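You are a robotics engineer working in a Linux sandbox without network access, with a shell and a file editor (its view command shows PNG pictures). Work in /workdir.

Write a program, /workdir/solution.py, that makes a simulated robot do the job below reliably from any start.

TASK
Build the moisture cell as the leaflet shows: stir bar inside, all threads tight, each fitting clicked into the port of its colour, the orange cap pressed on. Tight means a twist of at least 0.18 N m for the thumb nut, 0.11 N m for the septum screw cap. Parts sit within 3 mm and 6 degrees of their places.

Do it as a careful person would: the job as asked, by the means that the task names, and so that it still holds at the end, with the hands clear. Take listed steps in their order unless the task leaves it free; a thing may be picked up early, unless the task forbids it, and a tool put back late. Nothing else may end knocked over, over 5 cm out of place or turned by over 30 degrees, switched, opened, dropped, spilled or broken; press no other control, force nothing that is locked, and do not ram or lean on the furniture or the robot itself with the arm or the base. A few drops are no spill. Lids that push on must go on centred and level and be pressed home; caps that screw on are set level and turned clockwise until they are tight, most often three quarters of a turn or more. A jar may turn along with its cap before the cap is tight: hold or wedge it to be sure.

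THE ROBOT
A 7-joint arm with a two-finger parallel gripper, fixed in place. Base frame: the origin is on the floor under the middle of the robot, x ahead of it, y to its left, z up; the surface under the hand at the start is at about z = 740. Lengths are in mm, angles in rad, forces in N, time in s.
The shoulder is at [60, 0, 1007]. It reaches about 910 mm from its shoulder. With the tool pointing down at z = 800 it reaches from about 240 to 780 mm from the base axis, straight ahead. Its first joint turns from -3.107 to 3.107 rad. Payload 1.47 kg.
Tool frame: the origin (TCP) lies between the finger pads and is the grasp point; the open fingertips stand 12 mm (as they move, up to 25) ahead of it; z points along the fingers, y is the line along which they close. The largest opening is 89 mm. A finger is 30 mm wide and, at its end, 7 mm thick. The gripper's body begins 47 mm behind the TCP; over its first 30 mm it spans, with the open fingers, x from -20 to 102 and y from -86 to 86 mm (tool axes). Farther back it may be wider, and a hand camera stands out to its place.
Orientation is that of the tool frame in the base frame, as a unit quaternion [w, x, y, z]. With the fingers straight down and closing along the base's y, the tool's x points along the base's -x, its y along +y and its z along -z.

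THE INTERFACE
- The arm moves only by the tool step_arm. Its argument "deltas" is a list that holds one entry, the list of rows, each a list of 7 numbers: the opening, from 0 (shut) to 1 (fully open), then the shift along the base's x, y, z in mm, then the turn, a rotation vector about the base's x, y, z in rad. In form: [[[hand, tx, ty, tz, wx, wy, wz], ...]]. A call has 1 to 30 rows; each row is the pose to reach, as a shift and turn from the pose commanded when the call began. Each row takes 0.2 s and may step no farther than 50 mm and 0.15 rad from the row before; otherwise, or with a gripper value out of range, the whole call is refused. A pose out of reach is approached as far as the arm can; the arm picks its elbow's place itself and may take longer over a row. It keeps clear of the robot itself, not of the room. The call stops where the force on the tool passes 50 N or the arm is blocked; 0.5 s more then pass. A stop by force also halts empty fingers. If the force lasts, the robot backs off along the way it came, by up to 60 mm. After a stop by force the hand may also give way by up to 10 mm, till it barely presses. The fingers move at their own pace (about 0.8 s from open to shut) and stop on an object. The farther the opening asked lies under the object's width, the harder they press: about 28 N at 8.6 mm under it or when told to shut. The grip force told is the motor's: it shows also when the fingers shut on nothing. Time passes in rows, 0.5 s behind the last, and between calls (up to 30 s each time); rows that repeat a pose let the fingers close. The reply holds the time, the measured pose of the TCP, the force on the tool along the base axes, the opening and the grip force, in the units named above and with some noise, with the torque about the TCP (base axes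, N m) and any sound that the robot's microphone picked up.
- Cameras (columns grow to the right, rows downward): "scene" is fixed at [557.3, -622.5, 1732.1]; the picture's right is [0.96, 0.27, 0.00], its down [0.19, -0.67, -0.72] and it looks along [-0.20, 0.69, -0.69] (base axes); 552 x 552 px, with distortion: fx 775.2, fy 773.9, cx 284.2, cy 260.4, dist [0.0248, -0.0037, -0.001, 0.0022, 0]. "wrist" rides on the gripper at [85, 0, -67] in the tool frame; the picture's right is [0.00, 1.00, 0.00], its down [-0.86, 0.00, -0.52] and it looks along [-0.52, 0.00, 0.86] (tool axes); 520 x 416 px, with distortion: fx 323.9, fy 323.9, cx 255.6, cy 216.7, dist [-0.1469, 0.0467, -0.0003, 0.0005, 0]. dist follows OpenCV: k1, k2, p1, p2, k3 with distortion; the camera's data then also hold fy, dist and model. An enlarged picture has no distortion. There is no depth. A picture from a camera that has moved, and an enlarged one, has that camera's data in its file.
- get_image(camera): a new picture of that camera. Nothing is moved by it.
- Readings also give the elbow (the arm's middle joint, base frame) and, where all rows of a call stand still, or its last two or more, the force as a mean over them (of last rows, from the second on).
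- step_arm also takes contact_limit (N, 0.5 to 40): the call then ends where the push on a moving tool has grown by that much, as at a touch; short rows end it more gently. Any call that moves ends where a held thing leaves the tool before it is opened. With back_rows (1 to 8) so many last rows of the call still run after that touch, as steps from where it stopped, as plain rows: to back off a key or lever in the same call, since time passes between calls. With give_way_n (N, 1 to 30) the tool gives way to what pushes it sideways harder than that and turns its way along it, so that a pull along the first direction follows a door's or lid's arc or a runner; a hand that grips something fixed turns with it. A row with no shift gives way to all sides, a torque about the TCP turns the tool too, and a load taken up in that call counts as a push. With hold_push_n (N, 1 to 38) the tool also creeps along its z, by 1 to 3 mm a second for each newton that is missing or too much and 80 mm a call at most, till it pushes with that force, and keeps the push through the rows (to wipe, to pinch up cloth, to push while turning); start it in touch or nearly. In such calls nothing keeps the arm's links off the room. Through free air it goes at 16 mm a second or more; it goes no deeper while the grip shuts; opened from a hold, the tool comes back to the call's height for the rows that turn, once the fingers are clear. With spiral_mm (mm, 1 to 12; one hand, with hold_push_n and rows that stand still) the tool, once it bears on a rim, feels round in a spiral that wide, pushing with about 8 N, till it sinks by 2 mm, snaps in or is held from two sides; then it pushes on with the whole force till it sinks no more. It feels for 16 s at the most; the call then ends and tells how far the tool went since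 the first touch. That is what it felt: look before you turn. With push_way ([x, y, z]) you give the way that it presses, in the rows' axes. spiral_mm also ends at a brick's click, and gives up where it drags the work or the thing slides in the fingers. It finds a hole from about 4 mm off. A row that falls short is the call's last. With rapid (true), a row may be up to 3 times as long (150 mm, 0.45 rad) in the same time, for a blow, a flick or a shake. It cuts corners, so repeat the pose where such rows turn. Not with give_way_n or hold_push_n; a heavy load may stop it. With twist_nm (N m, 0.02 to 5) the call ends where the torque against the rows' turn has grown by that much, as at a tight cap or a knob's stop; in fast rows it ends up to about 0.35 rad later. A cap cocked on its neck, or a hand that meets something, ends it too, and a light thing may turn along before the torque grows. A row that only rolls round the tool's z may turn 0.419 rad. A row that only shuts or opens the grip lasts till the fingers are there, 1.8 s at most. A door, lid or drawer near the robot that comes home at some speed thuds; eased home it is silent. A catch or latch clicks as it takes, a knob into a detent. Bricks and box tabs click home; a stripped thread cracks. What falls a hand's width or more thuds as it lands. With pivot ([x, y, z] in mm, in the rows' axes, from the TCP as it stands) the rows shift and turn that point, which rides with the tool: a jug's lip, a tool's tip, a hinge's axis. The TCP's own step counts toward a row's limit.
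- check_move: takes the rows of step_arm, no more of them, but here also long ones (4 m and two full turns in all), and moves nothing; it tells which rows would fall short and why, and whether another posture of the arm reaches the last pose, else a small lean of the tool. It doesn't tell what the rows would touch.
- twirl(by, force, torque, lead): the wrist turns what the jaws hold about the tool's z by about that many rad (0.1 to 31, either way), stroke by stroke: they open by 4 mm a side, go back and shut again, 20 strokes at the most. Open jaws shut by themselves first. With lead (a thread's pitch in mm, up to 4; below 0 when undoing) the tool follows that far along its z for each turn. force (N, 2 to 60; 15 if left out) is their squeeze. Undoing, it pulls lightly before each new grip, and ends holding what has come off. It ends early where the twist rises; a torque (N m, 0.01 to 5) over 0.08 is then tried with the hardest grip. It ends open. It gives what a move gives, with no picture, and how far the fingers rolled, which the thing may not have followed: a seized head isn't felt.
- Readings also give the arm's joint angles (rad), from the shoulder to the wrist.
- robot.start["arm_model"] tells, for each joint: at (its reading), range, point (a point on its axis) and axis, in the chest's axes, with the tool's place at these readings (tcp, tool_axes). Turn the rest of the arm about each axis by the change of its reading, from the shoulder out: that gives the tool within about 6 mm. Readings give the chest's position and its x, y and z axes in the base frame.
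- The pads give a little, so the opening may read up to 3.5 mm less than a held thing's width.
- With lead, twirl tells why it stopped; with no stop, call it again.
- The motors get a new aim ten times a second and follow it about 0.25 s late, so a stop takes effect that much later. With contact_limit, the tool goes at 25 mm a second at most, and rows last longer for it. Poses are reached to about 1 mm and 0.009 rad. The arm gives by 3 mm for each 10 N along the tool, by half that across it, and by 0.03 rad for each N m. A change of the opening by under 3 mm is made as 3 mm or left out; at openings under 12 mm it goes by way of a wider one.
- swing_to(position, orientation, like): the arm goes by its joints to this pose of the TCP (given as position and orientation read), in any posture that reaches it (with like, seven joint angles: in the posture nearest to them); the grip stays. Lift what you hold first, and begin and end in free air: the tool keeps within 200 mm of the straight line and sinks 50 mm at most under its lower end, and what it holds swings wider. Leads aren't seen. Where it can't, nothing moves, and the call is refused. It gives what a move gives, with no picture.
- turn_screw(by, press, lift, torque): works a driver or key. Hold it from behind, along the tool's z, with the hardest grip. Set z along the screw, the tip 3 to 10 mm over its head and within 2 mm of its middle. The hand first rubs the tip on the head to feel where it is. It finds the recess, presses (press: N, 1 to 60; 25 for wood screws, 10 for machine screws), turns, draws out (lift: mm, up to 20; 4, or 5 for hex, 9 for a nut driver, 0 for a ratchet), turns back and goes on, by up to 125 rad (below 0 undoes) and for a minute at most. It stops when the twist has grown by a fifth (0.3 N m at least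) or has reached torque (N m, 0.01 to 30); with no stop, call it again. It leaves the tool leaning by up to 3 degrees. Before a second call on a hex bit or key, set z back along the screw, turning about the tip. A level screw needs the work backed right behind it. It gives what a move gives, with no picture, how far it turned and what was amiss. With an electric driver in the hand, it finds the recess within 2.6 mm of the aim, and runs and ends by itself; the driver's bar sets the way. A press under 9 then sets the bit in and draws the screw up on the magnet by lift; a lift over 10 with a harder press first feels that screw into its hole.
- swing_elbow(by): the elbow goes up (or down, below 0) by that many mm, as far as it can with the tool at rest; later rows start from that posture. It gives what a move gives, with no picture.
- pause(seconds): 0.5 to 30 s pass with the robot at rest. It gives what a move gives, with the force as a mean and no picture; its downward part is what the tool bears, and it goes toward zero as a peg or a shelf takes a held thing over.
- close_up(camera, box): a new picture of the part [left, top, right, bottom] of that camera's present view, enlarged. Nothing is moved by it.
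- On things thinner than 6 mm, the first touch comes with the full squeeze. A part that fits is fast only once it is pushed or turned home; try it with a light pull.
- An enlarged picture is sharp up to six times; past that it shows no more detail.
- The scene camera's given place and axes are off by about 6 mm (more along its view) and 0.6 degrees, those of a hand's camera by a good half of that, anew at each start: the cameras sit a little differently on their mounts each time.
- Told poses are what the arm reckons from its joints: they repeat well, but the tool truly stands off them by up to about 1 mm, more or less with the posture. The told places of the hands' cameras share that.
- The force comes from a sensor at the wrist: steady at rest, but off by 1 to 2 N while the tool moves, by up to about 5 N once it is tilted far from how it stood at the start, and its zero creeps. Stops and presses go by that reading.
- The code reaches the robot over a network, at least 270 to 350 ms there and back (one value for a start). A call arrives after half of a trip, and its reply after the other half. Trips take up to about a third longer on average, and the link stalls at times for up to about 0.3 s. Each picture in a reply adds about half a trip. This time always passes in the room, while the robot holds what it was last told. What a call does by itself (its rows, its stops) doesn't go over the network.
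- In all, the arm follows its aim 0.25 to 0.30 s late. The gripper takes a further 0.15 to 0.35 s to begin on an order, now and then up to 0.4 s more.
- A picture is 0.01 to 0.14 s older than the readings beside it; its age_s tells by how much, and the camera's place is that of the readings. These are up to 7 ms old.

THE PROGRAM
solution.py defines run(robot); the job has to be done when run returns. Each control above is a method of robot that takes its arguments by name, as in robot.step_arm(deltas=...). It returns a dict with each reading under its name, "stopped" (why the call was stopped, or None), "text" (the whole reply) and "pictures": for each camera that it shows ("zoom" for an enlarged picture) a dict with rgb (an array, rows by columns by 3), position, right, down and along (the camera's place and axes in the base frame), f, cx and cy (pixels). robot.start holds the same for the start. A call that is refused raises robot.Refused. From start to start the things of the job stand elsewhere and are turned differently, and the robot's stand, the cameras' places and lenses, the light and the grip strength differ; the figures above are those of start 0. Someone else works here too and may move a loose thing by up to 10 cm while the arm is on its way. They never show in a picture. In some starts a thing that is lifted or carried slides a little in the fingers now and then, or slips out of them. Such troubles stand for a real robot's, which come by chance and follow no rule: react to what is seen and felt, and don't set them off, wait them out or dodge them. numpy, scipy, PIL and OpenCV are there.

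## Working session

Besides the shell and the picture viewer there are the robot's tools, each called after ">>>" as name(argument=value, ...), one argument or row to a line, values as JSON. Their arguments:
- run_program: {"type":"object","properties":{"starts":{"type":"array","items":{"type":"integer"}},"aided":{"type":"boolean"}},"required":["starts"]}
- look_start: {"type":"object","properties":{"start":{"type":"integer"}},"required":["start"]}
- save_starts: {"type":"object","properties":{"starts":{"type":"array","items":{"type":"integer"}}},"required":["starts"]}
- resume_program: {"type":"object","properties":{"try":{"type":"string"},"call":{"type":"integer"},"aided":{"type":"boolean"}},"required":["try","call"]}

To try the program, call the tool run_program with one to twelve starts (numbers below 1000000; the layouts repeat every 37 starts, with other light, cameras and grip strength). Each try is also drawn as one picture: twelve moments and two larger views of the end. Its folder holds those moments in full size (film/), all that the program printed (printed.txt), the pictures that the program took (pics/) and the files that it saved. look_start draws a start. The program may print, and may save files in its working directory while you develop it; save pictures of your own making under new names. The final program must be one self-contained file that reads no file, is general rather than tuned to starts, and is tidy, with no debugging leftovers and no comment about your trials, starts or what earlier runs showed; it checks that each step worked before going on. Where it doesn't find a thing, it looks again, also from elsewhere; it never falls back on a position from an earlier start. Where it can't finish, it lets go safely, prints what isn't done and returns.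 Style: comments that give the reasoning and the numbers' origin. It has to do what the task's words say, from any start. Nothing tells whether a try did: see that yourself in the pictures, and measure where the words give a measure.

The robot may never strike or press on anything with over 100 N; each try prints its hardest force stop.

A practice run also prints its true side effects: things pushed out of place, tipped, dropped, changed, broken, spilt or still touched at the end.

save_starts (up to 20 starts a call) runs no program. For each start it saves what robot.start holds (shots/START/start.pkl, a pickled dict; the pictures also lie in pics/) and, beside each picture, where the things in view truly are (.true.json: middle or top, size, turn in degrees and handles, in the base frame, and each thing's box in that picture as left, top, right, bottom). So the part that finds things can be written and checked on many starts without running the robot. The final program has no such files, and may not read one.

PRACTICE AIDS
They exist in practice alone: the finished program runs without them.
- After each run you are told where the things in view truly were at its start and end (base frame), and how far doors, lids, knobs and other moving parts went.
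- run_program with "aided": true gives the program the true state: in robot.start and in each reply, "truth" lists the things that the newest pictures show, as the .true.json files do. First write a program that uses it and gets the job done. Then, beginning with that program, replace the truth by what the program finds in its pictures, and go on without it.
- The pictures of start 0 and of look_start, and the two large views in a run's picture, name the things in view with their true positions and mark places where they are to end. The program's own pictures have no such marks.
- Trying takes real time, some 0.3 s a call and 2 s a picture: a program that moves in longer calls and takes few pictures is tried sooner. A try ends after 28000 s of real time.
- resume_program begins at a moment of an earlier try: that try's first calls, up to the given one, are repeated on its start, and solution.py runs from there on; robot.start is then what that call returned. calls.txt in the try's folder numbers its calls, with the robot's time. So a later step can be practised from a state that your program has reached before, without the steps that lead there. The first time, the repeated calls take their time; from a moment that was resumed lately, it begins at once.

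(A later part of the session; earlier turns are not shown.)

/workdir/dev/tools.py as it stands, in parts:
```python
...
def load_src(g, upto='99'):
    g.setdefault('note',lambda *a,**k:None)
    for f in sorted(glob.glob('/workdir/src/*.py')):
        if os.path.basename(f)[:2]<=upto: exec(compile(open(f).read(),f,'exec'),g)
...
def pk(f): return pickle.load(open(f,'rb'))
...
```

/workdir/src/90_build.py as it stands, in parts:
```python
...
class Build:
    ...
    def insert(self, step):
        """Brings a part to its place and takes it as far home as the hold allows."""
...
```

```bash
cd /workdir && cat src/90_build*; cat dev/hook.py dev/y1.py dev/y2.py dev/build.py dev/lg.sh dev/ov.py
```

```text
# ---------------------------------------------------------------- the leaflet's steps

class Step:
    """A part, its seat in the frame of the thing that takes it, and how far it travels inside that thing.

    thread: pitch in mm and the twist to ask for in N m. snaps: it clicks home under a push."""

    def __init__(self, thing, host, seat, entry, thread=None, snaps=False):
        self.thing, self.host, self.seat, self.entry = thing, host, seat, entry
        self.thread, self.snaps = thread, snaps
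        self.inserted = False  # the part stands at or over its seat, with the hand off it
        self.fast = False  # it has been heard to click, or felt to be tight

    @property
    def goal(self):
        return self.host.pose * self.seat


def leaflet_steps(bench):
    base, part = bench.base, bench.part
    glass, lid, tube = part(GLASS), part(LID), part(TUBE)
    nuts = [thing for thing in bench.parts if thing.kind is NUT]

    def plug(kind, colour):
        length = kind.grip[1]
        return Step(part(kind), lid, Pose(PORTS[colour] + UP * (PORT_TOP - length)), length, snaps=True)

    # The twists are 1.4 times those that count as tight, to allow for the sensor and the pads' give.
    return [Step(glass, base, Pose(UP * (BASE_TOP - BASE_SINK)), 10.5),
            # The fingers reach no deeper into the glass than to 26 mm over its foot.
            Step(part(BAR), glass, Pose([-BAR.middle[2], 0, 26], turn(EY * math.pi / 2)), 50),
            Step(part(RING), glass, Pose(UP * (GLASS.height - 9)), 9),
            Step(lid, base, Pose(UP * (STUD_SHOULDER - BASE_SINK)), 19.5),
            *(Step(nut, base, Pose(stud + UP * (STUD_SHOULDER + LID_TOP - BASE_SINK)), 9.5, (1.0, 0.25))
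              for nut, stud in zip(nuts, STUDS)),
            Step(part(SEPTUM), lid, Pose(UP * (NECK_TOP - 8)), 8),
            Step(part(SCREW_CAP), lid, Pose(UP * (NECK_TOP - 9)), 18, (2.0, 0.16)),
            plug(TUBE, 'orange'),
            Step(part(SIEVE), tube, Pose(UP * 18), 48),
            Step(part(CAP), tube, Pose(UP * 53), 23, snaps=True),
            plug(DOSER, 'blue'), plug(ELECTRODE, 'black'), plug(STOPPER, 'yellow'), plug(DRAIN, 'green')]


class Build:
    """Goes through the steps, checks each, and mends what goes wrong."""

    def __init__(self, robot):
        self.arm = Arm(robot)
        self.bench = Bench(self.arm.linkage.shoulder)
        self.pilot = Pilot(self.arm, self.bench)
        self.eyes = Eyes(self.pilot)
        self.hands = Hands(self.eyes)
        self.to_do = leaflet_steps(self.bench)

    def build(self):
        self.persist(self.eyes.get_bearings, 3)
        while self.to_do:
            step = self.to_do[0]
            if step.thing.kind in (GLASS, LID):
                self.clear_site()
            self.persist(lambda: self.carry_out(step), 7)
            self.to_do.pop(0)
            note('DONE', step.thing.kind.name)

    def persist(self, action, attempts):
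        """Tries an action till it goes through, each time with an empty hand."""
        for left in reversed(range(attempts)):
            try:
                self.empty_hand()
                return action()
            except Trouble as trouble:
                if not left:
                    raise
                print(f'Trying again: {trouble}.')
                note('TROUBLE', trouble)

    def empty_hand(self):
        """Puts a part that is still held back where it came from, or notes where it was lost."""
        hands, thing = self.hands, self.pilot.carried
        if thing:
            self.arm.grip(self.arm.opening)
            if hands.holding:
                hands.set_down(hands.origin)
            else:
                pose, self.pilot.carried = hands.load, None
                self.eyes.lost[thing] = pose(thing.kind.middle)

    def clear_site(self):
        """Moves away the parts that the hand could no longer get at when their turn comes."""
        bench, poses, hemmed_in = self.bench, {step.thing: step.thing.pose for step in self.to_do}, []
        for step in self.to_do:
            thing = step.thing
            if (thing.pose and step is not self.to_do[0] and BASE.hull.distance(bench.base.pose.local(thing.middle)) < 110
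                    and thing.kind.rests[0] != 'racked' and thing.kind.radius < 20
                    and not any(ways_out(self.pilot, thing, rest, 1.0) for rest in parking_rests(thing))):
                hemmed_in.append(thing)
            thing.pose = step.goal
        for thing, pose in poses.items():
            thing.pose = pose
        for thing in hemmed_in:
            # What can't be moved now is tried again in its turn.
            with contextlib.suppress(Trouble):
                self.persist(lambda: self.park(thing), 2)

    def park(self, thing):
        """Moves a part to the open bench."""
        note('park', thing.kind.name)
        for _ in range(3):
            if thing.pose is None:
                self.eyes.find_again(thing)
            plan = parking(self.pilot, self.eyes.finder, thing)
            if plan is None:
                raise Trouble(f'the fingers can not get at the {thing.kind.name}')
            if self.hands.take(thing, *plan[1:]):
                return self.hands.set_down(plan[0])
        raise Trouble(f'the {thing.kind.name} was never where it had been seen')

    def fetch(self, step):
        """Takes a part in a hold with which it can be built in, by way of the open bench if need be."""
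        thing, kind = step.thing, step.thing.kind
        # The fingers go inside the glass, with the bar and with the ring.
        end = destination(self.pilot, thing, step.goal, (step.host,) if step.host.kind is GLASS else ())
        for _ in range(5):
            if thing.pose is None:
                self.eyes.find_again(thing)
            plan = best_hold(holds_for(kind, thing.pose, step.goal), source(self.pilot, thing), end)
            note('plan', kind.name, plan and (plan[0].cost, plan[1].cost, plan[0].tool.axis, plan[0].tool(UP * tips_ahead(plan[0].width))))
            if plan is None:
                self.park(thing)
            elif self.hands.take(thing, *plan):
                return end.approach(plan[0])
        raise Trouble(f'the {kind.name} could not be taken')

    def carry_out(self, step):
        thing = step.thing
        # A part that slipped out over its place may have fallen into it.
        if thing in self.eyes.lost and norm((self.eyes.lost[thing] - step.goal(thing.kind.middle))[:2]) < 30:
            self.look_at(step)
        if not step.inserted:
            self.insert(step)
        if step.thread and not step.fast:
            self.tighten(step)
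        if step.snaps and not step.fast:
            self.arm.heard = ''
            self.hands.press(thing, step.goal)
            step.fast = bool(self.arm.heard)
        height = self.look_at(step)
        if height is None:
            raise Trouble(f'the {thing.kind.name} is not at its place')
        if height > 2.5:
            step.inserted = step.fast = False
            raise Trouble(f'the {thing.kind.name} stands {height:.0f} mm over its seat')

    def look_at(self, step):
        """Looks for a part at its place and records what is seen; gives its height over its seat, or None."""
        thing, goal, eyes = step.thing, step.goal, self.eyes
        thing.pose, heights = goal, []
        if thing.kind is BAR:
            thing.pose = eyes.bar_in_glass(step.host)
            heights = [0.0] if thing.pose else []
        else:
            # Bad news is believed only when further looks bear it out.
            for _ in eyes.stations_round(thing, goal):
                if pose := eyes.on_cell(thing, goal, step.host):
                    heights.append(pose.p[2] - goal.p[2])
                    if heights[-1] < 2:
                        break
            if heights and min(heights) > 2.5:
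                thing.pose = goal.shifted(UP * min(heights))
        step.inserted = bool(heights)
        if heights:
            eyes.lost.pop(thing, None)
        else:
            thing.pose, step.fast = None, False
            eyes.lost.setdefault(thing, goal(thing.kind.middle))
        return min(heights, default=None)

    def insert(self, step):
        """Brings a part to its place and takes it as far home as the hold allows."""
        hands, kind = self.hands, step.thing.kind
        placing = self.fetch(step)
        self.arm.heard, step.fast = '', False
        for _ in range(3):
            goal = hands.carry(placing, step.entry + 15, step.host)
            if self.lower(step, goal):
                break
        else:
            raise Trouble(f'the {kind.name} does not go in')
        if step.thread:
            self.start_thread(step, goal)
        else:
            step.fast = step.snaps and bool(self.arm.heard)
            step.inserted = True
            hands.let_go(placing.opening, step.goal)

    def lower(self, step, goal):
        """Lowers the carried part into its place; tells whether it went in."""
        hands, kind, entry = self.hands, step.thing.kind, step.entry
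        hands.aim(goal, entry + 3)
        if kind is BAR:
            return hands.feel_down(hands.left(goal)) < 15
        if step.snaps and entry > 30:
            # A thin tail goes in first, with room to spare; it is the plug that needs the aim.
            if hands.feel_down(hands.left(goal) - PLUG_LENGTH - 3) > 3:
                return False
            hands.aim(goal, PLUG_LENGTH + 3, UP * (entry - PLUG_LENGTH))
        hands.feel_down(hands.left(goal) + 2, stride=2.5 if entry < 30 or step.snaps else 3.5)
        note('touch', hands.left(goal), self.arm.force)
        # Threads begin 6 mm over the seat; a click's ramp lies in the last 9 mm.
        enough = 7.8 if step.thread else 9.0 if step.snaps else 2.0
        if not step.thread and (step.snaps or hands.left(goal) > 1):
            # On a rim nothing is gained by force; past it, 24 N is what the pads' friction bears.
            on_rim = hands.left(goal) > min(entry, PLUG_LENGTH if step.snaps else entry) - 1.2
            if not on_rim:
                hands.push(hands.left(goal), 24 if step.snaps else 8)
                note('pushed', hands.left(goal), self.arm.force, self.arm.heard)
        if hands.left(goal) > enough:
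            hands.feel_round(20 if step.snaps else 8)
            note('spiral', hands.left(goal), self.arm.force, self.arm.heard)
        return hands.left(goal) <= enough

    def start_thread(self, step, goal):
        """Gives a nut or cap its first turn with the grip that brought it, so that it can't tip on its thread."""
        left, (pitch, torque) = self.hands.left(goal), step.thread
        step.thing.pose, self.pilot.carried, step.inserted = goal, None, True
        rolled, _ = self.hands.twirl(2 * math.pi, pitch, torque)
        self.run_down(step, goal, left - rolled * pitch / (2 * math.pi))

    def run_down(self, step, goal, left):
        """Turns a threaded part that stands between the open fingers, `left` mm over its seat, till it is tight."""
        arm, kind, (pitch, torque) = self.arm, step.thing.kind, step.thread
        for _ in range(5):
            # The part may have slid in the fingers on its way, so each round begins with the pads well down on it.
            tips = kind.grip[1] + 1.5 + max(left, 0)
            arm.settle(Pose(goal(UP * (tips + tips_ahead(kind.grip[0]))), arm.pose.R), within=0.6)
            rolled, step.fast = self.hands.twirl(20, pitch, torque)
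            left -= rolled * pitch / (2 * math.pi)
            note('twirled', left, step.fast)
            if step.fast:
                break
        self.hands.rise()
        if not step.fast:
            raise Trouble(f'the {kind.name} did not get tight')

    def tighten(self, step):
        """Comes back to a threaded part that stands on its thread."""
        arm, kind, goal = self.arm, step.thing.kind, step.goal
        left = self.look_at(step)
        if left is None:
            raise Trouble(f'the {kind.name} is not at its place')
        hold = holds_for(kind, goal, goal)[0]
        coming = destination(self.pilot, step.thing, goal).approach(hold)
        if coming.pose is None:
            raise Trouble(f'there is no room to turn the {kind.name}')
        arm.grip(coming.opening)
        above = (coming.pose * hold.tool).shifted(UP * (max(left, 0) + 25))
        self.pilot.travel(above, arm.linkage.inverse([above], coming.posture)[0][0])
        if self.hands.feel_down(25) > 2.5:
            raise Trouble(f'the fingers met something on their way to the {kind.name}')
        self.run_down(step, goal, left)

    def withdraw(self):
        """Leaves the hand empty, open and well above the bench."""
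        for _ in range(2):
            with contextlib.suppress(Trouble):
                self.empty_hand()
        with contextlib.suppress(Trouble):
            self.arm.shift(UP * self.pilot.headroom(self.arm.pose, 39))
            if not self.pilot.carried:
                self.arm.grip(FULL_OPEN)


def run(robot):
    build = Build(robot)
    try:
        build.build()
        print('The moisture cell is built.')
    except Trouble as trouble:
        print(f'Stopped: {trouble}. Not done: ' + ', '.join(step.thing.kind.name for step in build.to_do) + '.')
    build.withdraw()
# ---- development hooks
import pickle, time, os, traceback
np.set_printoptions(precision=2, suppress=True, linewidth=220)
LOG=open('log.txt','w',buffering=1)
def log(*a): print(*a,file=LOG)
DEV={'n':0,'pics':0,'truth':None,'t0':time.time()}
_call=Arm.call
def _logged(self, control, **k):
    DEV['n']+=1
    t=time.time()
    try: r=_call(self,control,**k)
    except Trouble as e:
        DEV['n']-=1; log(DEV['n'],control,'REFUSED',e); raise
    if r.get('truth'): DEV['truth']=r['truth']
    if control in('get_image','close_up'):
        P=dict(list(r['pictures'].values())[0]); P['width']=self.width; P['truth']=r.get('truth'); P['q']=self.reading['joint angles']; P['tcp']=self.reading['position']
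        pickle.dump(P,open('p%03d.pkl'%DEV['n'],'wb'))
        log(DEV['n'],control,r.get('position'))
    elif 'position' in r:
        a={x:y for x,y in k.items() if x not in('deltas','position','orientation','like')}
        if 'deltas' in k: a=(len(k['deltas'][0]),np.array(k['deltas'][0][-1]),a)
        extra=[l for l in r['text'].splitlines() if l.split(':')[0] not in ('t','position','orientation','wrist_force','mean force','torque','width','grip_force','joint angles','elbow','chest position','chest axes',"joints allow a turn about the tool's z of")]
        log(DEV['n'],control,a,'t',r['t'],'p',r['position'],'F',r.get('mean force',r['wrist_force']),'T',r['torque'],'w',r['width'],r['grip_force'],*(['q',r['joint angles'],'dq %.2f'%np.abs(np.array(k['like'])-r['joint angles']).max()] if 'like' in k else []),*extra,'%.1fs'%(time.time()-t))
    return r
Arm.call=_logged
class Proxy:
    def __init__(s,robot,start): s._r=robot; s.start=start
    def __getattr__(s,k): return getattr(s._r,k)
def resumed_arm(robot,folder):
    arm=Arm(Proxy(robot,pickle.load(open('/workdir/runs/%s/start.pkl'%folder,'rb'))))
    if 'position' in robot.start: arm.reading=robot.start
    else: arm.call('pause',seconds=0.5)
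    return arm

def note(*a,show=None):
    if a[0]=='DONE': done_hook(a[1])
    log('#',*[round(x,2) if isinstance(x,float) else x for x in a])
    if show:
        view,solids,pose=show
        f='o%03d.png'%DEV['n']
        im=cv2.imread(f) if os.path.exists(f) else np.ascontiguousarray(view.rgb[...,::-1].clip(0,255).astype(np.uint8))
        P,T=outline(solids,pose,view.eye,4/view.scale(pose.p)); P=P[view.sees(pose(P))]
        for u in view.project(pose(P)): cv2.circle(im,(int(u[0]*8),int(u[1]*8)),5,(0,255,0),-1,cv2.LINE_AA,3)
        cv2.imwrite(f,im)
NAMES={'cell stir bar':'stir bar','cell lid':'lid','platinum electrode':'electrode','drying tube cap':'orange cap'}
def truth_of(thing,bench):
    T=[t for t in DEV['truth'] or [] if NAMES.get(t['name'],t['name'])==thing.kind.name]
    return [(bench.base.pose.local(t['centre']),t['tilt'],t['yaw']) for t in T]
def save_state(job,tag):
    b=job.bench; every=[b.base,b.leaflet]+b.stands+b.parts
    pickle.dump(dict(poses=[(t.pose and (t.pose.p,t.pose.R),0) for t in every],todo=len(job.to_do),level=b.level,mount=(job.arm.mount.p,job.arm.mount.R),area=job.eyes.finder.area,colour=job.eyes.bench_colour,opening=job.arm.opening,start=DEV['start'],n=DEV['n']),open('state_%s.pkl'%tag,'wb'))
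    log('=== STATE',tag,'call',DEV['n'])
def load_state(job,S):
    b=job.bench; every=[b.base,b.leaflet]+b.stands+b.parts
    for t,(p,f) in zip(every,S['poses']): t.pose=p and Pose(*p)
    b.level=S['level']; job.arm.mount=Pose(*S['mount']); job.eyes.finder.area=S['area']; job.eyes.bench_colour=S['colour']; job.arm.opening=S['opening']; DEV['n']=S['n']
SKIP=(); RESUME=None
def done_hook(name):
    j=DEV['job']
    if DEV['truth']: log('truth',[(t['name'],j.bench.base.pose.local(t['centre']),t['tilt']) for t in DEV['truth'] if NAMES.get(t['name'],t['name'])==name])
    save_state(j,'%02d'%(15-len(j.to_do)))
_gb=Eyes.get_bearings
def _gb2(self):
    if not RESUME: _gb(self); self.arm.shift(UP*1); save_state(DEV['job'],'00')
Eyes.get_bearings=_gb2
_co=Build.carry_out
def _co2(self,step):
    if step.thing.kind not in SKIP: _co(self,step)
Build.carry_out=_co2
_bi=Build.__init__
def _bi2(self,robot):
    S=RESUME and pickle.load(open('/workdir/runs/%s.pkl'%RESUME,'rb'))
    DEV['start']=S['start'] if S else robot.start; DEV['job']=self
    _bi(self,Proxy(robot,DEV['start']))
    if S:
        load_state(self,S); self.to_do=self.to_do[15-S['todo']:]
        if 'position' in robot.start: self.arm.reading=robot.start
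        else: self.arm.call('pause',seconds=0.5); DEV['n']=S['n']+1
Build.__init__=_bi2
_run=run
def run(robot):
    try: _run(robot)
    except Exception:
        log(traceback.format_exc()); raise
    log('END',time.time()-DEV['t0'])
SKIP=(NUT,)
import sys, glob
out=''.join(open(f).read() for f in sorted(glob.glob('/workdir/src/*.py')))
for f in sys.argv[1:]: out+='\n\n'+open('/workdir/dev/'+f+'.py').read()
open('/workdir/solution.py','w').write(out)
print(len(out.splitlines()),'lines')
#!/bin/bash
# lg.sh folder from-pattern to-pattern
sed -n "/$2/,/$3/p" /workdir/runs/$1/log.txt | sed 's/ q \[[^]]*\]//; s/ [0-9.]*s$//; s/step_arm //; s/array//g; s/np.float64//g; s/  */ /g; s/, -\?0\. *,/,0,/g; s/, -\?0\. *,/,0,/g; s/the force on the tool changed by as much as was asked/LIMIT/; s/contact_limit/cl/'
import sys,glob,cv2,os
from tools import grid
# ov.py folder [first last] | files
fs=[]
for a in sys.argv[1:]:
    d,_,r=a.partition(':'); allf=sorted(glob.glob(f'/workdir/runs/{d}/o*.png'))
    if r:
        for x in r.split(','):
            lo,_,hi=x.partition('-'); fs+=[f for f in allf if int(lo)<=int(os.path.basename(f)[1:-4])<=int(hi or lo)]
    else: fs+=allf
ims=[]
for f in fs:
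    im=cv2.imread(f); im=cv2.resize(im,(480,384),interpolation=cv2.INTER_AREA); cv2.putText(im,f.split('/')[-2][4:]+' '+os.path.basename(f)[1:-4],(4,16),0,0.55,(0,0,255),2); ims.append(im)
grid(ims,min(4,len(ims)),'/workdir/v/a.png')
```

```bash
cd /workdir && cat src/20_vision*; cat dev/dry.py dev/tools.py
```

```text
# ---------------------------------------------------------------- pictures and model fitting

# Hue (degrees), saturation and brightness of the kit's colours, with the bench taken as neutral and 1.
ANY = (-999, 999)
SHADES = {'red': ((-12, 12), (0.4, 1), (0.4, 9)), 'brick': ((0, 18), (0.4, 1), (0.4, 9)),
          'orange': ((13, 34), (0.5, 1), (0.5, 9)), 'tan': ((22, 44), (0.18, 0.72), (0.45, 9)),
          'yellow': ((42, 62), (0.55, 1), (0.5, 9)), 'green': ((110, 155), (0.35, 1), (0.25, 9)),
          'blue': ((205, 245), (0.4, 1), (0.25, 9)), 'black': (ANY, (0, 0.4), (0, 0.78)),
          'grey': (ANY, (0, 0.16), (0.45, 1.7)), 'light': (ANY, (0, 0.16), (0.9, 9)),
          'pale': (ANY, (0, 0.16), (1.15, 9)), 'white': (ANY, (0, 0.16), (1.3, 9)),
          'dim': (ANY, (0, 0.3), (0.3, 1.15)), 'dark': (ANY, (0, 0.4), (0, 0.9))}


class View:
    """One picture with its camera, as told and as corrected."""

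    def __init__(self, picture):
        self.rgb = np.asarray(picture['rgb'], np.float32)
        self.size = np.array(self.rgb.shape[1::-1])
        self.focal = np.array([picture['f'], picture.get('fy', picture['f'])])
        self.centre = np.array([picture['cx'], picture['cy']])
        self.lens = np.array(picture.get('dist', np.zeros(5)), float)
        axes = np.column_stack([picture['right'], picture['down'], picture['along']])
        self.told = Pose(picture['position'], Rotation.from_matrix(axes).as_matrix())
        self.camera = self.told
        self.tool = None
        self.fingers = []  # the robot's own fingers and
        self.screens = []  # whatever else may stand in the way, each as (solids, pose)
        self.bench_colour = np.median(self.rgb.reshape(-1, 3), axis=0)
        self.maps = {}

    @property
    def eye(self):
        return self.camera.p

    def project(self, points, camera=None):
        q = (camera or self.camera).local(points)
        depth = np.maximum(q[..., 2], 1e-3)
        x, y = np.clip(q[..., 0] / depth, -1.6, 1.6), np.clip(q[..., 1] / depth, -1.6, 1.6)
        k1, k2, p1, p2, k3 = self.lens
        r2 = x * x + y * y
        radial = 1 + r2 * (k1 + r2 * (k2 + r2 * k3))
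        bent = np.stack([x * radial + 2 * p1 * x * y + p2 * (r2 + 2 * x * x),
                         y * radial + p1 * (r2 + 2 * y * y) + 2 * p2 * x * y], -1)
        return bent * self.focal + self.centre

    def at_height(self, pixel, z):
        """Where the ray through a pixel meets the level z."""
        K = np.array([[self.focal[0], 0, self.centre[0]], [0, self.focal[1], self.centre[1]], [0, 0, 1]])
        x, y = cv2.undistortPoints(np.array([[pixel]], float), K, self.lens)[0, 0]
        ray = self.camera.R @ [x, y, 1]
        return self.eye + ray * (z - self.eye[2]) / ray[2]

    def scale(self, point):
        """Pixels per mm at a point."""
        return self.focal[0] / max(self.camera.local(point)[2], 1.0)

    def shows(self, pixels, border=2):
        return ((pixels >= border) & (pixels < self.size - 1 - border)).all(-1)

    def sees(self, points, border=2):
        """Which points are in the picture with nothing in their way."""
        seen = self.shows(self.project(points), border)
        for solids, pose in self.fingers + self.screens:
            if seen.any():
                seen[seen] = ~hidden(pose.local(points[seen]), pose.local(self.eye), solids)
        return seen

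    def covered(self, things, margin=0.0):
        """A mask of the pixels that things, as (solids, pose), take up with a margin in mm."""
        mask = np.zeros(self.rgb.shape[:2], np.uint8)
        for solids, pose in things:
            for solid in solids:
                points = pose(solid.edges(pose.local(self.eye), 8)[0])
                points = points[self.camera.local(points)[:, 2] > 15]
                if len(points) > 2:
                    rim = cv2.convexHull(np.round(self.project(points)).astype(np.int32))
                    cv2.fillConvexPoly(mask, rim, 1)
                    cv2.polylines(mask, [rim], True, 1, 1 + min(60, round(2 * margin * self.scale(points.mean(0)))))
        return mask > 0

    def balance(self, things):
        """Finds the bench's colour over the picture: a smooth surface through the pixels between things."""
        free = ~self.covered(self.fingers + things, 4)[::6, ::6]
        if free.mean() < 0.05:
            return
        v, u = np.mgrid[-1:1:self.size[1] * 1j, -1:1:self.size[0] * 1j]
        terms = np.stack([np.ones_like(u), u, v, u * u, u * v, v * v], -1)
        known, seen = terms[::6, ::6][free], np.log(cv2.blur(self.rgb, (5, 5))[::6, ::6][free] + 1)
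        miss = seen - np.median(seen, axis=0)
        for tolerance in (0.2, 0.12, 0.08):
            weighted = known.T / (1 + (miss ** 2).mean(1) / tolerance ** 2) ** 2
            surface = np.linalg.solve(weighted @ known + np.diag([0, 1, 1, 3, 3, 3]), weighted @ seen)
            miss = seen - known @ surface
        self.bench_colour = np.exp(terms @ surface)
        self.maps.clear()

    def shrunk(self, image, shrink):
        return cv2.resize(image, None, fx=1 / shrink, fy=1 / shrink, interpolation=cv2.INTER_AREA)

    def hsv(self, shrink):
        if ('hsv', shrink) not in self.maps:
            ratio = self.shrunk((self.rgb / self.bench_colour).astype(np.float32), shrink)
            hsv = cv2.cvtColor(cv2.GaussianBlur(ratio, (0, 0), 0.6), cv2.COLOR_RGB2HSV)
            hsv[..., 0] -= 360 * (hsv[..., 0] > 300)
            self.maps['hsv', shrink] = hsv
        return self.maps['hsv', shrink]

    def shade(self, colour, shrink=1):
        """How well (0 to 1) each pixel has a colour."""
        if (colour, shrink) not in self.maps:
            (low, high), hsv = np.transpose(SHADES[colour]), self.hsv(shrink)
            outside = np.maximum(low - hsv, hsv - high) / [6, 0.12, 0.2]
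            self.maps[colour, shrink] = np.clip(1 - outside, 0, 1).prod(-1).astype(np.float32)
        return self.maps[colour, shrink]

    def slopes(self, shrink):
        """For eight directions, how clearly (0 to 1) an edge with that normal passes each pixel."""
        if shrink not in self.maps:
            smooth = cv2.GaussianBlur(toned(self.shrunk(self.rgb, shrink)), (0, 0), 0.9)
            gx, gy = (cv2.Sobel(smooth, cv2.CV_32F, dx, 1 - dx) / 3 for dx in (1, 0))
            raw = [np.sqrt(((gx * math.cos(a) + gy * math.sin(a)) ** 2).mean(-1))
                   for a in np.arange(8) * math.pi / 8]
            # Taking off the crosswise slope discounts print, grain and edges that run another way.
            clean = [np.maximum(raw[k] - raw[(k + 4) % 8] - 1, 0) for k in range(8)]
            self.maps[shrink] = np.array([m / (m + 9) for m in clean], np.float32)
        return self.maps[shrink]

    def sample(self, pixels):
        return cv2.remap(self.rgb, pixels.astype(np.float32), None, cv2.INTER_LINEAR, borderMode=cv2.BORDER_REPLICATE)

    def normals(self, points, tangents):
        """Pixels of edge points and the unit normals of the edges there."""
        pixels = self.project(points)
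        along = unit(self.project(points + 0.1 * tangents) - pixels)
        return pixels, np.column_stack([-along[:, 1], along[:, 0]])


def toned(rgb):
    """Square-root tone scale: edges between two dark faces count nearly as much as bright ones."""
    return np.sqrt(np.maximum(rgb, 0) + 12) * 22


def find_edges(view, pixels, normals, reach):
    """The strongest near colour step along each normal: its offset in pixels and its height."""
    steps = np.arange(-math.ceil(reach) - 4, math.ceil(reach) + 4.1, 0.5)
    along = normals[:, ::-1] * [1, -1]
    line = pixels[:, None] + steps[None, :, None] * normals[:, None]
    profile = toned(sum(view.sample(line + k * along[:, None]) for k in (-2, -1, 0, 1, 2)) / 5)
    slope = ndimage.gaussian_filter1d(profile, 2.0, axis=1, order=1, mode='nearest')
    strength = np.sqrt((slope ** 2).mean(-1)) * 6
    mid, before, after = strength[:, 1:-1], strength[:, :-2], strength[:, 2:]
    offsets = steps[1:-1]
    peak = (mid >= before) & (mid > after) & (np.abs(offsets) <= reach)
    best = np.argmax(peak * np.sqrt(mid) * np.exp(-(offsets / reach) ** 2), axis=1)
    k = np.arange(len(best))
    a, b, c = before[k, best], mid[k, best], after[k, best]
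    fine = np.clip(0.25 * (a - c) / np.minimum(a - 2 * b + c, -1e-6), -0.25, 0.25)
    return offsets[best] + fine, b * peak[k, best]


def match_edges(view, solids, pose, reach_mm):
    """Pairs the visible model edges with the picture's: own points, found pixels, normals, weights."""
    scale = view.scale(pose.p)
    points, tangents = outline(solids, pose, view.eye, max(0.9, 4 / scale))
    pixels, normals = view.normals(pose(points), tangents @ pose.R.T)
    keep = view.sees(pose(points), 4)
    points, pixels, normals = points[keep], pixels[keep], normals[keep]
    if not len(points):
        return points, pixels, normals, np.zeros(0)
    offsets, strength = find_edges(view, pixels, normals, max(reach_mm * scale, 1.8))
    # Grain gives steps of about 3 on this tone scale; true edges give 10 and more.
    return points, pixels + offsets[:, None] * normals, normals, np.clip((strength - 4) / 14, 0, 1)


def solve(misfit, x, weights, softness, stiffness):
    """Gauss-Newton with Cauchy weights; `stiffness` ties each unknown weakly to zero."""
    for _ in range(4):
        r = misfit(x)
        J = np.column_stack([(misfit(x + 1e-4 * e) - r) / 1e-4 for e in np.eye(len(x))])
        w = weights / (1 + (r / softness) ** 2)
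        A = J.T @ (J * w[:, None]) + np.diag(stiffness)
        x = x - np.linalg.solve(A, J.T @ (w * r) + stiffness * x)
    return x


def nudged(pose, freedom, x, about):
    """The pose after moving by x along the freedoms: rows of (shift in mm, turn in rad about `about`)."""
    move = x @ freedom
    return pose.turned(turn(move[3:]), about).shifted(move[:3])


def freedoms(shifts=(), turns=()):
    """Turns are scaled to 1/30 rad a unit, so that a unit moves a part's edge by about 1 mm."""
    return np.array([[*s, 0, 0, 0] for s in shifts] + [[0, 0, 0, *np.divide(t, 30)] for t in turns], float)


def middle_of(solids):
    corners = np.vstack([solid.corners() for solid in solids])
    return (corners.min(0) + corners.max(0)) / 2


def fit(views, solids, pose, freedom, reaches=(1.5, 0.8, 0.4, 0.3), stiffness=0.002):
    """Moves a model along its freedoms till its edges lie on those of the pictures.

    Gives the pose and the share of the model's edges that the pictures bear out."""
    start, about = pose, pose(middle_of(solids))
    x = np.zeros(len(freedom))
    stiffness = np.broadcast_to(stiffness, x.shape)
    for reach in reaches:
        pairs = [match_edges(view, solids, pose, reach) for view in views]
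        weights = np.concatenate([pair[3] for pair in pairs])
        if weights.sum() < 6:
            return start, 0.0
        scales = [view.scale(about) for view in views]

        def misfit(y):
            moved = nudged(start, freedom, y, about)
            return np.concatenate([((view.project(moved(points)) - found) * normals).sum(1) / scale
                                   for view, scale, (points, found, normals, _) in zip(views, scales, pairs)])

        pixel = np.concatenate([np.full(len(pair[3]), 1 / scale) for pair, scale in zip(pairs, scales)])
        x = solve(misfit, x, weights, np.maximum(reach / 3, 0.5 * pixel), stiffness)
        pose = nudged(start, freedom, x, about)
    close = np.abs(misfit(x)) < np.maximum(0.25, 0.9 * pixel)
    return pose, float((close * np.minimum(weights * 3, 1)).mean())


def sweep(view, solids, skin, pose, radius, grain):
    """Slides a model over a picture, up to `radius` mm either way in steps of about `grain`.

    Gives the best shift in pixels, its score (0 to 1) and the share of the model that is in sight. The
    score is the clearness of the edges under the outline, lessened where the skin's colours are wrong."""
    scale = view.scale(pose(middle_of(solids)))
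    shrink = max(1, int(scale * grain + 0.3))
    n = math.ceil(radius * scale / shrink)

    def mean_of(maps, pixels):
        total = np.zeros((2 * n + 1, 2 * n + 1), np.float32)
        for image, (u, v) in zip(maps, np.round((pixels + 0.5) / shrink - 0.5).astype(int).tolist()):
            left, top = max(u - n, 0), max(v - n, 0)
            patch = image[top:v + n + 1, left:u + n + 1]
            top, left = top - v + n, left - u + n
            total[top:top + patch.shape[0], left:left + patch.shape[1]] += patch
        return total / len(pixels)

    points, tangents = outline(solids, pose, view.eye, max(1.5, 2.5 * shrink / scale))
    seen = view.sees(pose(points))
    if seen.sum() < 8:
        return np.zeros(2), 0.0, 0.0
    share = seen.mean()
    pixels, normals = view.normals(pose(points[seen]), tangents[seen] @ pose.R.T)
    ways = np.round(np.arctan2(normals[:, 1], normals[:, 0]) * 8 / math.pi).astype(int) % 8
    score = mean_of([view.slopes(shrink)[way] for way in ways], pixels)
    if skin:
        colours, spots = skin
        seen = view.sees(pose(spots)) & ~hidden(spots, pose.local(view.eye), solids)
        if not seen.any():
            return np.zeros(2), 0.0, 0.0
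        score *= mean_of([view.shade(colour, shrink) for colour in colours[seen]], view.project(pose(spots[seen]))) ** 2
    v, u = np.unravel_index(np.argmax(score), score.shape)
    return np.array([u - n, v - n], float) * shrink, float(score[v, u]), share


def search(view, solids, skin, poses, radius, grain=0.5):
    """The best of some poses after sliding each on its level, and its score."""
    best, best_score = poses[0], 0.0
    for pose in poses:
        shift, score, share = sweep(view, solids, skin, pose, radius, grain)
        score *= min(1, share / 0.6)  # a thing that is mostly out of sight proves little
        if score > best_score:
            middle = pose(middle_of(solids))
            best = pose.shifted(view.at_height(view.project(middle) + shift, middle[2]) - middle)
            best_score = score
    return best, best_score


def evidence(views, solids, skin, pose, slack=1.5):
    """How well all views that have a thing in sight bear its pose out (0 to 1)."""
    scores, shares = np.transpose([sweep(view, solids, skin, pose, slack, slack / 2)[1:] for view in views])
    return float(scores @ shares ** 2 / max(shares @ shares, 0.4))
# dry run of the whole build with a kinematic stand-in for the robot
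from tools import *
import copy, traceback
OUT=[]
def note(*a,show=None):
    if a[0] in('TROUBLE','park','drag'): OUT.append(' '.join(map(str,a)))
    if a[0]=='plan' and a[2] and VERB: OUT.append('%s %.1f+%.1f'%(a[1][:3]+a[1][-3:],a[2][0],a[2][1]))
VERB=0
load_src(globals())
cal=pk('cal.pkl')
class Fake:
    class Refused(Exception): pass
    def __init__(s,start):
        s.start=start; s.L=Linkage(start); s.q=np.array(start['joint angles']); s.pose=s.L.pose(s.q); s.w=88.7; s.n=0; s.heard=''
    def reply(s,stopped=None,**k):
        x,y,z,w=Rotation.from_matrix(s.pose.R).as_quat(); s.n+=1; h,s.heard=s.heard,''
        return dict({'position':s.pose.p.tolist(),'orientation':[w,x,y,z],'joint angles':s.q.tolist(),'width':s.w,'wrist_force':[0,0,0],'stopped':stopped,'text':h},**k)
    def step_arm(s,deltas,**o):
        rows=np.array(deltas[0]); assert len(rows)<=30
        d=np.diff(np.vstack([np.zeros(6),rows[:,1:]]),axis=0); assert np.linalg.norm(d[:,:3],axis=1).max()<=50 and np.linalg.norm(d[:,3:],axis=1).max()<=.15
        p0=s.pose
        for r in rows[[len(rows)//2,-1]]:
            want=Pose(p0.p+r[1:4],turn(r[4:])@p0.R); (q,),(c,)=s.L.inverse([want],s.q)
            if c==np.inf:
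                e=norm(s.L.pose(q).p-want.p)
                if e>2: OUT.append('SHORT %s by %.0f'%(s.B.to_do[0].thing.kind.name if s.B.to_do else '',e)); want=s.L.pose(q)
            s.q,s.pose=q,want
        w=rows[-1,0]*89
        if s.grasp and w<s.grasp: w=s.grasp
        else: s.grasp=0
        s.w=w
        return s.reply()
    grasp=0
    def swing_to(s,position,orientation,like): s.q=np.array(like); s.pose=s.L.pose(s.q); return s.reply()
    def twirl(s,by,**k): s.w=s.B.hands.hold.width+12; s.grasp=0; return s.reply('torque asked' if by>10 else None,**{'fingers rolled':by})
class V: screens=[]
Eyes.close_up=lambda s,*a:V()
Eyes.inspect=lambda s,t:t.pose
Eyes.in_hand=lambda s,v:(s.pilot.seat,1)
Eyes.sight=lambda s,h,v:np.zeros(3)
Eyes.on_cell=lambda s,t,g,h:g
def _bar(s,g):
    floor=g.pose(UP*8)
    if not s.pilot.go_to_any([s.arm.viewpoint(floor,250,s.arm.pose.yaw+a,.54) for a in (0,.5,-.5,1,-1)]): OUT.append('nobarview')
    return upright(floor)*Pose(-EX*12.5,turn(EY*math.pi/2))
Eyes.bar_in_glass=_bar
def _push(s,d,f):
    if f>30 or s.arm.robot.snap: s.arm.heard='snap'
Hands.push=_push
_co=Hands.close_on
def _co2(s,thing,hold,tool,h):
    r=s.arm.robot; g=s.arm.grip
    def grip(o): r.grasp=hold.width; g(o)
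    s.arm.grip=grip
    try: _co(s,thing,hold,tool,h)
    finally: s.arm.grip=g
Hands.close_on=_co2
def world(i):
    f=f'/workdir/dev/worlds/{i}.pkl'
    S=pk(f); return S
def dry(i,seed=None):
    S=world(i); r=Fake(S['start']); B=Build(r); r.B=B; r.snap=0; b=B.bench
    def gb():
        B.arm.mount=Pose(*S['mount']); b.level=S['level']; B.eyes.finder.area=S['area']
        for t,p in zip([b.base,b.leaflet]+b.stands+b.parts,S['poses']): t.pose=p and Pose(*p)
        if seed is not None: shuffle(B,np.random.default_rng(seed))
    B.eyes.get_bearings=gb
    OUT.clear(); t=time.time()
    try: B.build(); B.withdraw(); res='ok'
    except Trouble as e: res='FAIL %s'%e
    except Exception: res=traceback.format_exc()
    print(i,seed,res,r.n,'calls %.0fs'%(time.time()-t),'|','; '.join(OUT),flush=True)
    return B
def shuffle(B,rng):
    b=B.bench; base=b.base.pose; sh=B.arm.linkage.shoulder
    loose=[t for t in b.parts if t.kind.rests[0]!='racked']; old={t:t.pose for t in loose}
    for t in loose: t.pose=None
    for t in sorted(loose,key=lambda t:-t.kind.radius):
        rest='lying' if t.kind in (BAR,TUBE,STOPPER) else 'upright'
        while True:
            p=base([rng.uniform(-420,420),rng.uniform(-165,130),0]); pose=b.resting(t.kind,rest,p,rng.uniform(0,6.3))
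            if 300<norm((p-sh)[:2])<735 and B.eyes.finder.inside(p)>t.kind.radius+10 and b.room(pose(husk(t.kind)),0)>14: break
        t.pose=pose
if __name__=='__main__':
    VERB='-v' in sys.argv
    for a in sys.argv[1:]:
        if a!='-v': i,_,s=a.partition(':'); dry(int(i),int(s) if s else None)
import pickle, sys, glob, json, os, time
def load_src(g, upto='99'):
    g.setdefault('note',lambda *a,**k:None)
    for f in sorted(glob.glob('/workdir/src/*.py')):
        if os.path.basename(f)[:2]<=upto: exec(compile(open(f).read(),f,'exec'),g)
import numpy as np, cv2
np.set_printoptions(precision=2, suppress=True, linewidth=200)
def pk(f): return pickle.load(open(f,'rb'))
def draw(g, view, things, k=1, spacing=0.8, im=None, col=(0,255,0)):
    if im is None: im=cv2.resize(view.rgb[...,::-1].clip(0,255).astype(np.uint8),None,fx=k,fy=k,interpolation=cv2.INTER_CUBIC)
    for solids,pose in things:
        P,T=g['outline'](solids,pose,view.eye,spacing); P=P[view.sees(pose(P))]
        for u in view.project(pose(P)):
            u=(u+0.5)*k-0.5
            cv2.circle(im,(int(u[0]*8),int(u[1]*8)),6,col,-1,cv2.LINE_AA,3)
    return im
def grid(ims,cols,out):
    H=max(i.shape[0] for i in ims); W=max(i.shape[1] for i in ims)
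    ims=[cv2.copyMakeBorder(i,0,H-i.shape[0],0,W-i.shape[1],0) for i in ims]
    while len(ims)%cols: ims.append(np.zeros_like(ims[0]))
    cv2.imwrite(out,np.vstack([np.hstack(ims[i:i+cols]) for i in range(0,len(ims),cols)]))
def folder(i):
    return f'/workdir/runs/006_start{i}' if i in (2,3) else f'/workdir/runs/009_start{i}'
def pics(d):
    fs=sorted(glob.glob(d+'/p[0-9]*.pkl')); return [pk(f) for f in fs]
def truth(i):
    T=json.load(open(f'/workdir/shots/{i}/pics/000_scene.true.json'))['things']
    return T
NAMES={'glass cell':'GLASS','cell stir bar':'BAR','seal ring':'RING','cell lid':'LID','septum':'SEPTUM','sieve cartridge':'SIEVE','thumb nut':'NUT','septum screw cap':'SCREW_CAP','platinum electrode':'ELECTRODE','dosing tip':'DOSER','drain tube':'DRAIN','port stopper':'STOPPER','drying tube':'TUBE','drying tube cap':'CAP'}

def mkview(g,P,arm):
    v=g['View'](P); v.tool=v.told*arm.camera_in_tool.inverse()
    if 'tcp' in P: v.tool.p=np.array(P['tcp']); v.told=v.tool*arm.camera_in_tool
    v.camera=v.told*arm.mount; v.fingers=[(g['finger_solids'](P['width']),v.tool)]; return v
def mkarm(g,d):
    class R: start=pk(d+'/start.pkl')
    return g['Arm'](R)

def state(g,d,tag):
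    S=pk(f'/workdir/runs/{d}/state_{tag}.pkl')
    class R: start=S['start']
    arm=g['Arm'](R); Pose=g['Pose']; arm.mount=Pose(*S['mount']); b=g['Bench'](arm.linkage.shoulder); b.level=S['level']
    for t,(p,f) in zip([b.base,b.leaflet]+b.stands+b.parts,S['poses']): t.pose=p and Pose(*p); t.fitted=f
    return arm,b,S
def getview(g,d,n,arm,S=None):
    P=pk(f'/workdir/runs/{d}/p{n:03d}.pkl'); v=mkview(g,P,arm); v.truth=P.get('truth')
    if S: v.bench_colour=S['colour']
    return v
def calls(d,pat):
    L=open(f'/workdir/runs/{d}/log.txt').read().splitlines(); out=[]; n=0
    for l in L:
        if l[:1].isdigit(): n=int(l.split()[0])
        if pat in l: out.append(n)
    return out
```

```bash
cd /workdir && grep -n "" runs/012_start0/log.txt | sed -n '/plan seal ring/,/TROUBLE/p' | head -50 | sed 's/array//g; s/np.float64//g; s/  */ /g' | cut -c1-330
```

```text
112:# plan seal ring ((2.8), (2.395147713612942e-09), ([ 0., 0., -1.]), ([ 0. , 40.7, 6.8]))
113:74 step_arm (2, ([0.29, 0. , 0. , 0. , 0. , 0. , 0. ]), {}) t 148.3 p [402.6, 345.0, 920.0] F [-0.56, 0.24, -0.56] T [-0.01, -0.04, -0.02] w 25.7 0.1 4.9s
114:75 swing_to {} t 150.3 p [330.6, 527.9, 915.6] F [-0.3, 0.0, -0.6] T [0.01, -0.04, 0.0] w 25.7 0.0 q [0.949, 0.525, 0.059, 1.48, 0.258, 1.234, -2.265] dq 0.05 3.9s
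115:76 swing_to {} t 152.2 p [159.1, 676.0, 900.9] F [-0.1, 0.3, -0.6] T [-0.03, -0.03, -0.01] w 25.7 0.0 q [1.396, 0.86, 0.056, 0.963, -0.044, 1.319, -2.468] dq 0.06 4.3s
116:77 swing_to {} t 153.5 p [159.1, 675.1, 831.3] F [-0.2, -0.1, -0.7] T [0.01, -0.03, 0.01] w 25.7 0.0 q [1.386, 0.902, 0.068, 1.091, -0.059, 1.152, -2.457] dq 0.07 2.4s
117:78 close_up None
118:# inspect seal ring [0.33 0.01 0. ] 0.9 0.75
119:79 step_arm (2, ([ 0.29, 0.62, 0.65, -30.38, 0. , -0. , 0. ]), {}) t 155.4 p [159.9, 676.5, 800.6] F [-0.2, 0.0, -0.5] T [-0.01, -0.02, 0.0] w 25.7 0.0 3.0s
120:80 step_arm (1, ([ 0.29, -0.14, -0.6 , 0.25, 0. , 0. , 0. ]), {}) t 156.5 p [160.0, 676.5, 800.8] F [-0.1, 0.1, -0.5] T [-0.01, -0.03, 0.0] w 25.7 0.0 3.0s
121:81 step_arm (1, ([ 0.29, -0.22, -0.6 , 0.09, 0. , 0. , 0. ]), {}) t 157.6 p [159.6, 675.1, 800.6] F [-0.3, 0.0, -0.4] T [0.0, -0.04, 0.0] w 25.7 0.0 3.7s
122:82 step_arm (6, ([ 0.29, -0. , -0. , -29.68, 0. , 0. , 0. ]), {'contact_limit': 4.0}) t 159.7 p [159.8, 675.2, 771.2] F [-0.3, 0.1, -0.4] T [-0.01, -0.05, -0.01] w 25.7 0.1 4.7s
123:83 step_arm (2, ([0., 0., 0., 0., 0., 0., 0.]), {}) t 161.6 p [159.8, 675.0, 771.1] F [-0.33, 0.07, -0.35] T [0.01, -0.04, 0.0] w 10.9 27.8 6.5s
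124:84 step_arm (1, ([ 0., 0., 0., 30., 0., 0., 0.]), {}) t 162.9 p [160.1, 675.3, 801.7] F [-0.4, 0.2, 0.0] T [-0.03, -0.07, 0.0] w 10.9 27.3 5.7s
125:85 swing_to {} t 164.9 p [297.1, 536.4, 929.4] F [-0.3, 0.4, -0.7] T [-0.06, -0.05, 0.0] w 10.9 28.4 q [1.105, 0.422, 0.063, 1.592, -0.035, 1.127, -1.96] dq 0.04 10.0s
126:86 swing_to {} t 167.4 p [343.7, 345.6, 993.1] F [-0.3, 0.2, -0.7] T [-0.02, -0.07, 0.01] w 10.9 28.3 q [0.951, -0.089, -0.065, 2.065, -0.007, 1.168, -1.464] dq 0.07 11.8s
127:87 swing_to {} t 169.5 p [343.3, 344.4, 923.1] F [-0.3, 0.1, -0.5] T [-0.01, -0.05, 0.0] w 10.9 28.2 q [0.941, -0.026, -0.056, 2.203, -0.003, 0.967, -1.468] dq 0.06 8.8s
128:88 step_arm (2, ([ 0. , 0.36, 0.12, -30. , 0. , 0. , 0. ]), {}) t 170.8 p [343.9, 344.8, 892.7] F [-0.5, -0.1, -0.5] T [0.01, -0.1, 0.0] w 10.9 27.7 6.5s
129:89 close_up None
130:# in hand [0.19 0.02 3.19] [ 0. 0.01 -0. ] 0.16
131:# sight glass cell [0.68 0.71 0.03] 0.68
132:90 step_arm (1, ([ 0. , 0.43, 0.44, -11.6 , 0. , 0. , 0. ]), {}) t 172.8 p [344.3, 344.7, 882.0] F [-0.3, 0.1, -0.7] T [0.0, -0.06, 0.0] w 10.9 28.2 8.7s
133:91 step_arm (1, ([ 0. , 0.26, 0.07, -0.82, 0. , 0. , 0. ]), {}) t 173.9 p [344.6, 345.0, 880.6] F [-0.5, 0.0, -0.7] T [0.01, -0.07, 0.0] w 10.9 27.8 4.8s
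134:92 step_arm (6, ([ 0. , -0. , -0. , -13.59, 0. , 0. , 0. ]), {'contact_limit': 4.0}) t 175.6 p [345.0, 345.3, 878.5] F [-0.6, 0.0, 0.1] T [-0.01, -0.07, -0.01] w 10.9 28.1 stopped in row 4: the force on the tool changed by as much as was asked; the commanded pose now lies on the row's line, as far along as the tool got 8.5s
135:# touch 9.49 [-0.6 0. 0.1]
136:93 step_arm (2, ([0., 0., 0., 0., 0., 0., 0.]), {'hold_push_n': 8, 'spiral_mm': 3, 'push_way': [0, 0, -1]}) t 193.0 p [346.3, 346.3, 877.5] F [-1.21, -0.87, 7.33] T [0.09, 0.04, 0.02] w 10.9 27.8 the tool went since the first touch: [0.7, 0.4, -0.8] 103.7s
137:# spiral 8.83 [-1.21 -0.87 7.33] 
138:94 step_arm (2, ([ 0., 0., 0., 45., 0., 0., 0.]), {}) t 194.5 p [346.4, 344.5, 918.5] F [-0.3, 0.0, -0.8] T [0.0, -0.05, 0.0] w 10.9 27.8 8.9s
139:95 swing_to {} t 195.6 p [344.0, 344.8, 923.4] F [-0.3, -0.1, -0.8] T [0.02, -0.07, -0.01] w 10.9 27.7 q [0.897, -0.023, -0.016, 2.196, -0.002, 0.974, -1.475] dq 0.02 5.1s
140:96 step_arm (2, ([ 0. , -0.34, -0.28, -30.3 , 0.01, -0. , -0. ]), {}) t 196.9 p [343.2, 343.9, 893.4] F [-0.5, -0.1, -0.7] T [0.01, -0.08, 0.0] w 10.9 27.9 6.2s
141:97 close_up None
142:# in hand [ 0.52 -0.06 -0.08] [-0.01 0. 0. ] 0.19
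143:# sight glass cell [1.48 0.21 0.1 ] 0.65
144:98 step_arm (1, ([ 0. , 1.94, 0.83, -12.3 , -0.01, 0. , 0.01]), {}) t 198.9 p [344.8, 345.0, 881.1] F [-0.5, 0.0, -0.4] T [0.0, -0.08, -0.01] w 10.9 28.3 8.1s
145:99 step_arm (1, ([ 0. , 0.51, -0.35, 0.1 , 0. , 0. , 0. ]), {}) t 200.0 p [345.6, 344.8, 880.7] F [-0.4, 0.1, -0.6] T [-0.01, -0.07, 0.0] w 10.9 28.0 5.6s
146:100 step_arm (6, ([ 0. , -0. , -0. , -13.47, 0. , 0. , 0. ]), {'contact_limit': 4.0}) t 201.7 p [346.0, 344.8, 878.4] F [-0.6, -0.4, -0.1] T [0.04, -0.08, 0.0] w 10.9 28.4 stopped in row 4: the force on the tool changed by as much as was asked; the commanded pose now lies on the row's line, as far along as the tool got 9.9s
147:# touch 9.17 [-0.6 -0.4 -0.1]
148:101 step_arm (2, ([0., 0., 0., 0., 0., 0., 0.]), {'hold_push_n': 8, 'spiral_mm': 3, 'push_way': [0, 0, -1]}) t 219.2 p [347.0, 347.2, 878.0] F [-1.14, -0.98, 7.47] T [-0.01, -0.12, 0.02] w 10.9 28.0 the tool went since the first touch: [0.4, 1.7, -0.5] 108.1s
149:# spiral 9.07 [-1.14 -0.98 7.47] 
150:102 step_arm (2, ([ 0., 0., 0., 45., 0., 0., 0.]), {}) t 220.5 p [345.1, 346.1, 917.6] F [-0.4, -0.1, -1.0] T [0.01, -0.07, 0.01] w 10.9 27.5 7.7s
151:103 swing_to {} t 221.8 p [343.5, 344.6, 924.0] F [-0.4, 0.0, -0.7] T [0.01, -0.06, 0.0] w 10.9 27.8 q [0.859, -0.03, 0.023, 2.204, 0.0, 0.963, -1.475] dq 0.02 5.8s
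152:104 step_arm (2, ([ 0. , 0.16, -0.08, -30.9 , -0. , 0. , -0. ]), {}) t 223.1 p [343.8, 344.3, 892.8] F [-0.2, -0.2, -0.5] T [0.04, -0.04, 0.0] w 10.9 27.9 6.5s
153:105 close_up None
154:# in hand [ 0.3 -0.09 0.25] [-0. 0.01 0. ] 0.15
155:# sight glass cell [0.43 0.25 0.07] 0.71
156:106 step_arm (1, ([ 0. , 0.28, 0.47, -11.7 , -0. , 0. , -0. ]), {}) t 225.2 p [343.9, 344.8, 880.9] F [-0.4, 0.0, -0.5] T [-0.02, -0.06, -0.01] w 10.9 28.2 7.5s
157:107 step_arm (6, ([ 0. , -0. , -0. , -13.73, 0. , 0. , 0. ]), {'contact_limit': 4.0}) t 226.8 p [344.0, 345.3, 878.5] F [-0.3, -0.2, 0.0] T [0.02, -0.05, 0.0] w 10.9 28.0 stopped in row 4: the force on the tool changed by as much as was asked; the commanded pose now lies on the row's line, as far along as the tool got 8.5s
158:# touch 9.22 [-0.3 -0.2 0. ]
159:108 step_arm (2, ([0., 0., 0., 0., 0., 0., 0.]), {'hold_push_n': 8, 'spiral_mm': 3, 'push_way': [0, 0, -1]}) t 244.3 p [344.8, 346.1, 877.4] F [-1.04, -1.01, 7.29] T [0.11, 0.06, 0.02] w 10.9 28.4 the tool went since the first touch: [0.0, 0.2, -1.0] 102.2s
160:# spiral 8.48 [-1.04 -1.01 7.29] 
161:# TROUBLE the seal ring does not go in
```

```bash
cd /workdir/dev && python ov.py 012_start0:70-110 && ls ../runs/012_start0 | head -80 | tr '\n' ' '
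```

```text
calls.txt film film.png log.txt o029.png o043.png o050.png o055.png o066.png o073.png o078.png o089.png o097.png o105.png o114.png o124.png o130.png o139.png o145.png o150.png o159.png o166.png o171.png o179.png o190.png o193.png o201.png o210.png o213.png o222.png o240.png o242.png o244.png o247.png o254.png o270.png o272.png o274.png o277.png o285.png o299.png o301.png o303.png o306.png o313.png o325.png o327.png o329.png o332.png o340.png o353.png o366.png o372.png o374.png o376.png o377.png o379.png o381.png p003.pkl p006.pkl p009.pkl p012.pkl p015.pkl p017.pkl p020.pkl p023.pkl p025.pkl p029.pkl p043.pkl p050.pkl p055.pkl p066.pkl p073.pkl p078.pkl p089.pkl p097.pkl p105.pkl p114.pkl p124.pkl p127.pkl 
```

```bash
cd /workdir/dev && python ov.py 012_start0:78,89,97,105 && cat > /tmp/a.py <<'E'
import sys; sys.path.insert(0,'/workdir/dev')
from tools import *
load_src(globals())
for n in (78,89,97,105,114,124):
    P=pk('/workdir/runs/012_start0/p%03d.pkl'%n)
    print(n,P['tcp'],P['position'],np.round(P['right'],2),[ (t['name'],t['centre'],t['tilt']) for t in P['truth'] if t['name'] in('seal ring','glass cell')])
E
python /tmp/a.py
```

```text
78 [159.1, 675.1, 831.3] [ 97.7 616.6 898.1] [-0.69  0.72  0.  ] [('glass cell', [374.0, 374.0, 811.0], 0), ('seal ring', [132.0, 706.0, 746.0], 0)]
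89 [343.9, 344.8, 892.7] [283.1 405.7 959.8] [ 0.71  0.7  -0.  ] [('glass cell', [374.0, 374.0, 811.0], 0), ('seal ring', [315.0, 316.0, 868.0], 1)]
97 [343.2, 343.9, 893.4] [282.6 404.4 959.7] [0.71 0.7  0.  ] [('glass cell', [374.0, 374.0, 811.0], 0), ('seal ring', [314.0, 315.0, 868.0], 1)]
105 [343.8, 344.3, 892.8] [282.8 404.9 959.5] [0.71 0.71 0.  ] [('glass cell', [374.0, 374.0, 811.0], 0), ('seal ring', [315.0, 316.0, 869.0], 2)]
114 [160.7, 674.9, 795.9] [ 99.  616.2 862.7] [-0.69  0.72 -0.  ] [('glass cell', [374.0, 374.0, 811.0], 0), ('seal ring', [190.0, 646.0, 773.0], 3)]
124 [159.5, 675.9, 830.2] [ 98.1 617.  898.1] [-0.69  0.72  0.  ] [('glass cell', [374.0, 374.0, 811.0], 0), ('seal ring', [188.0, 646.0, 746.0], 0)]
```

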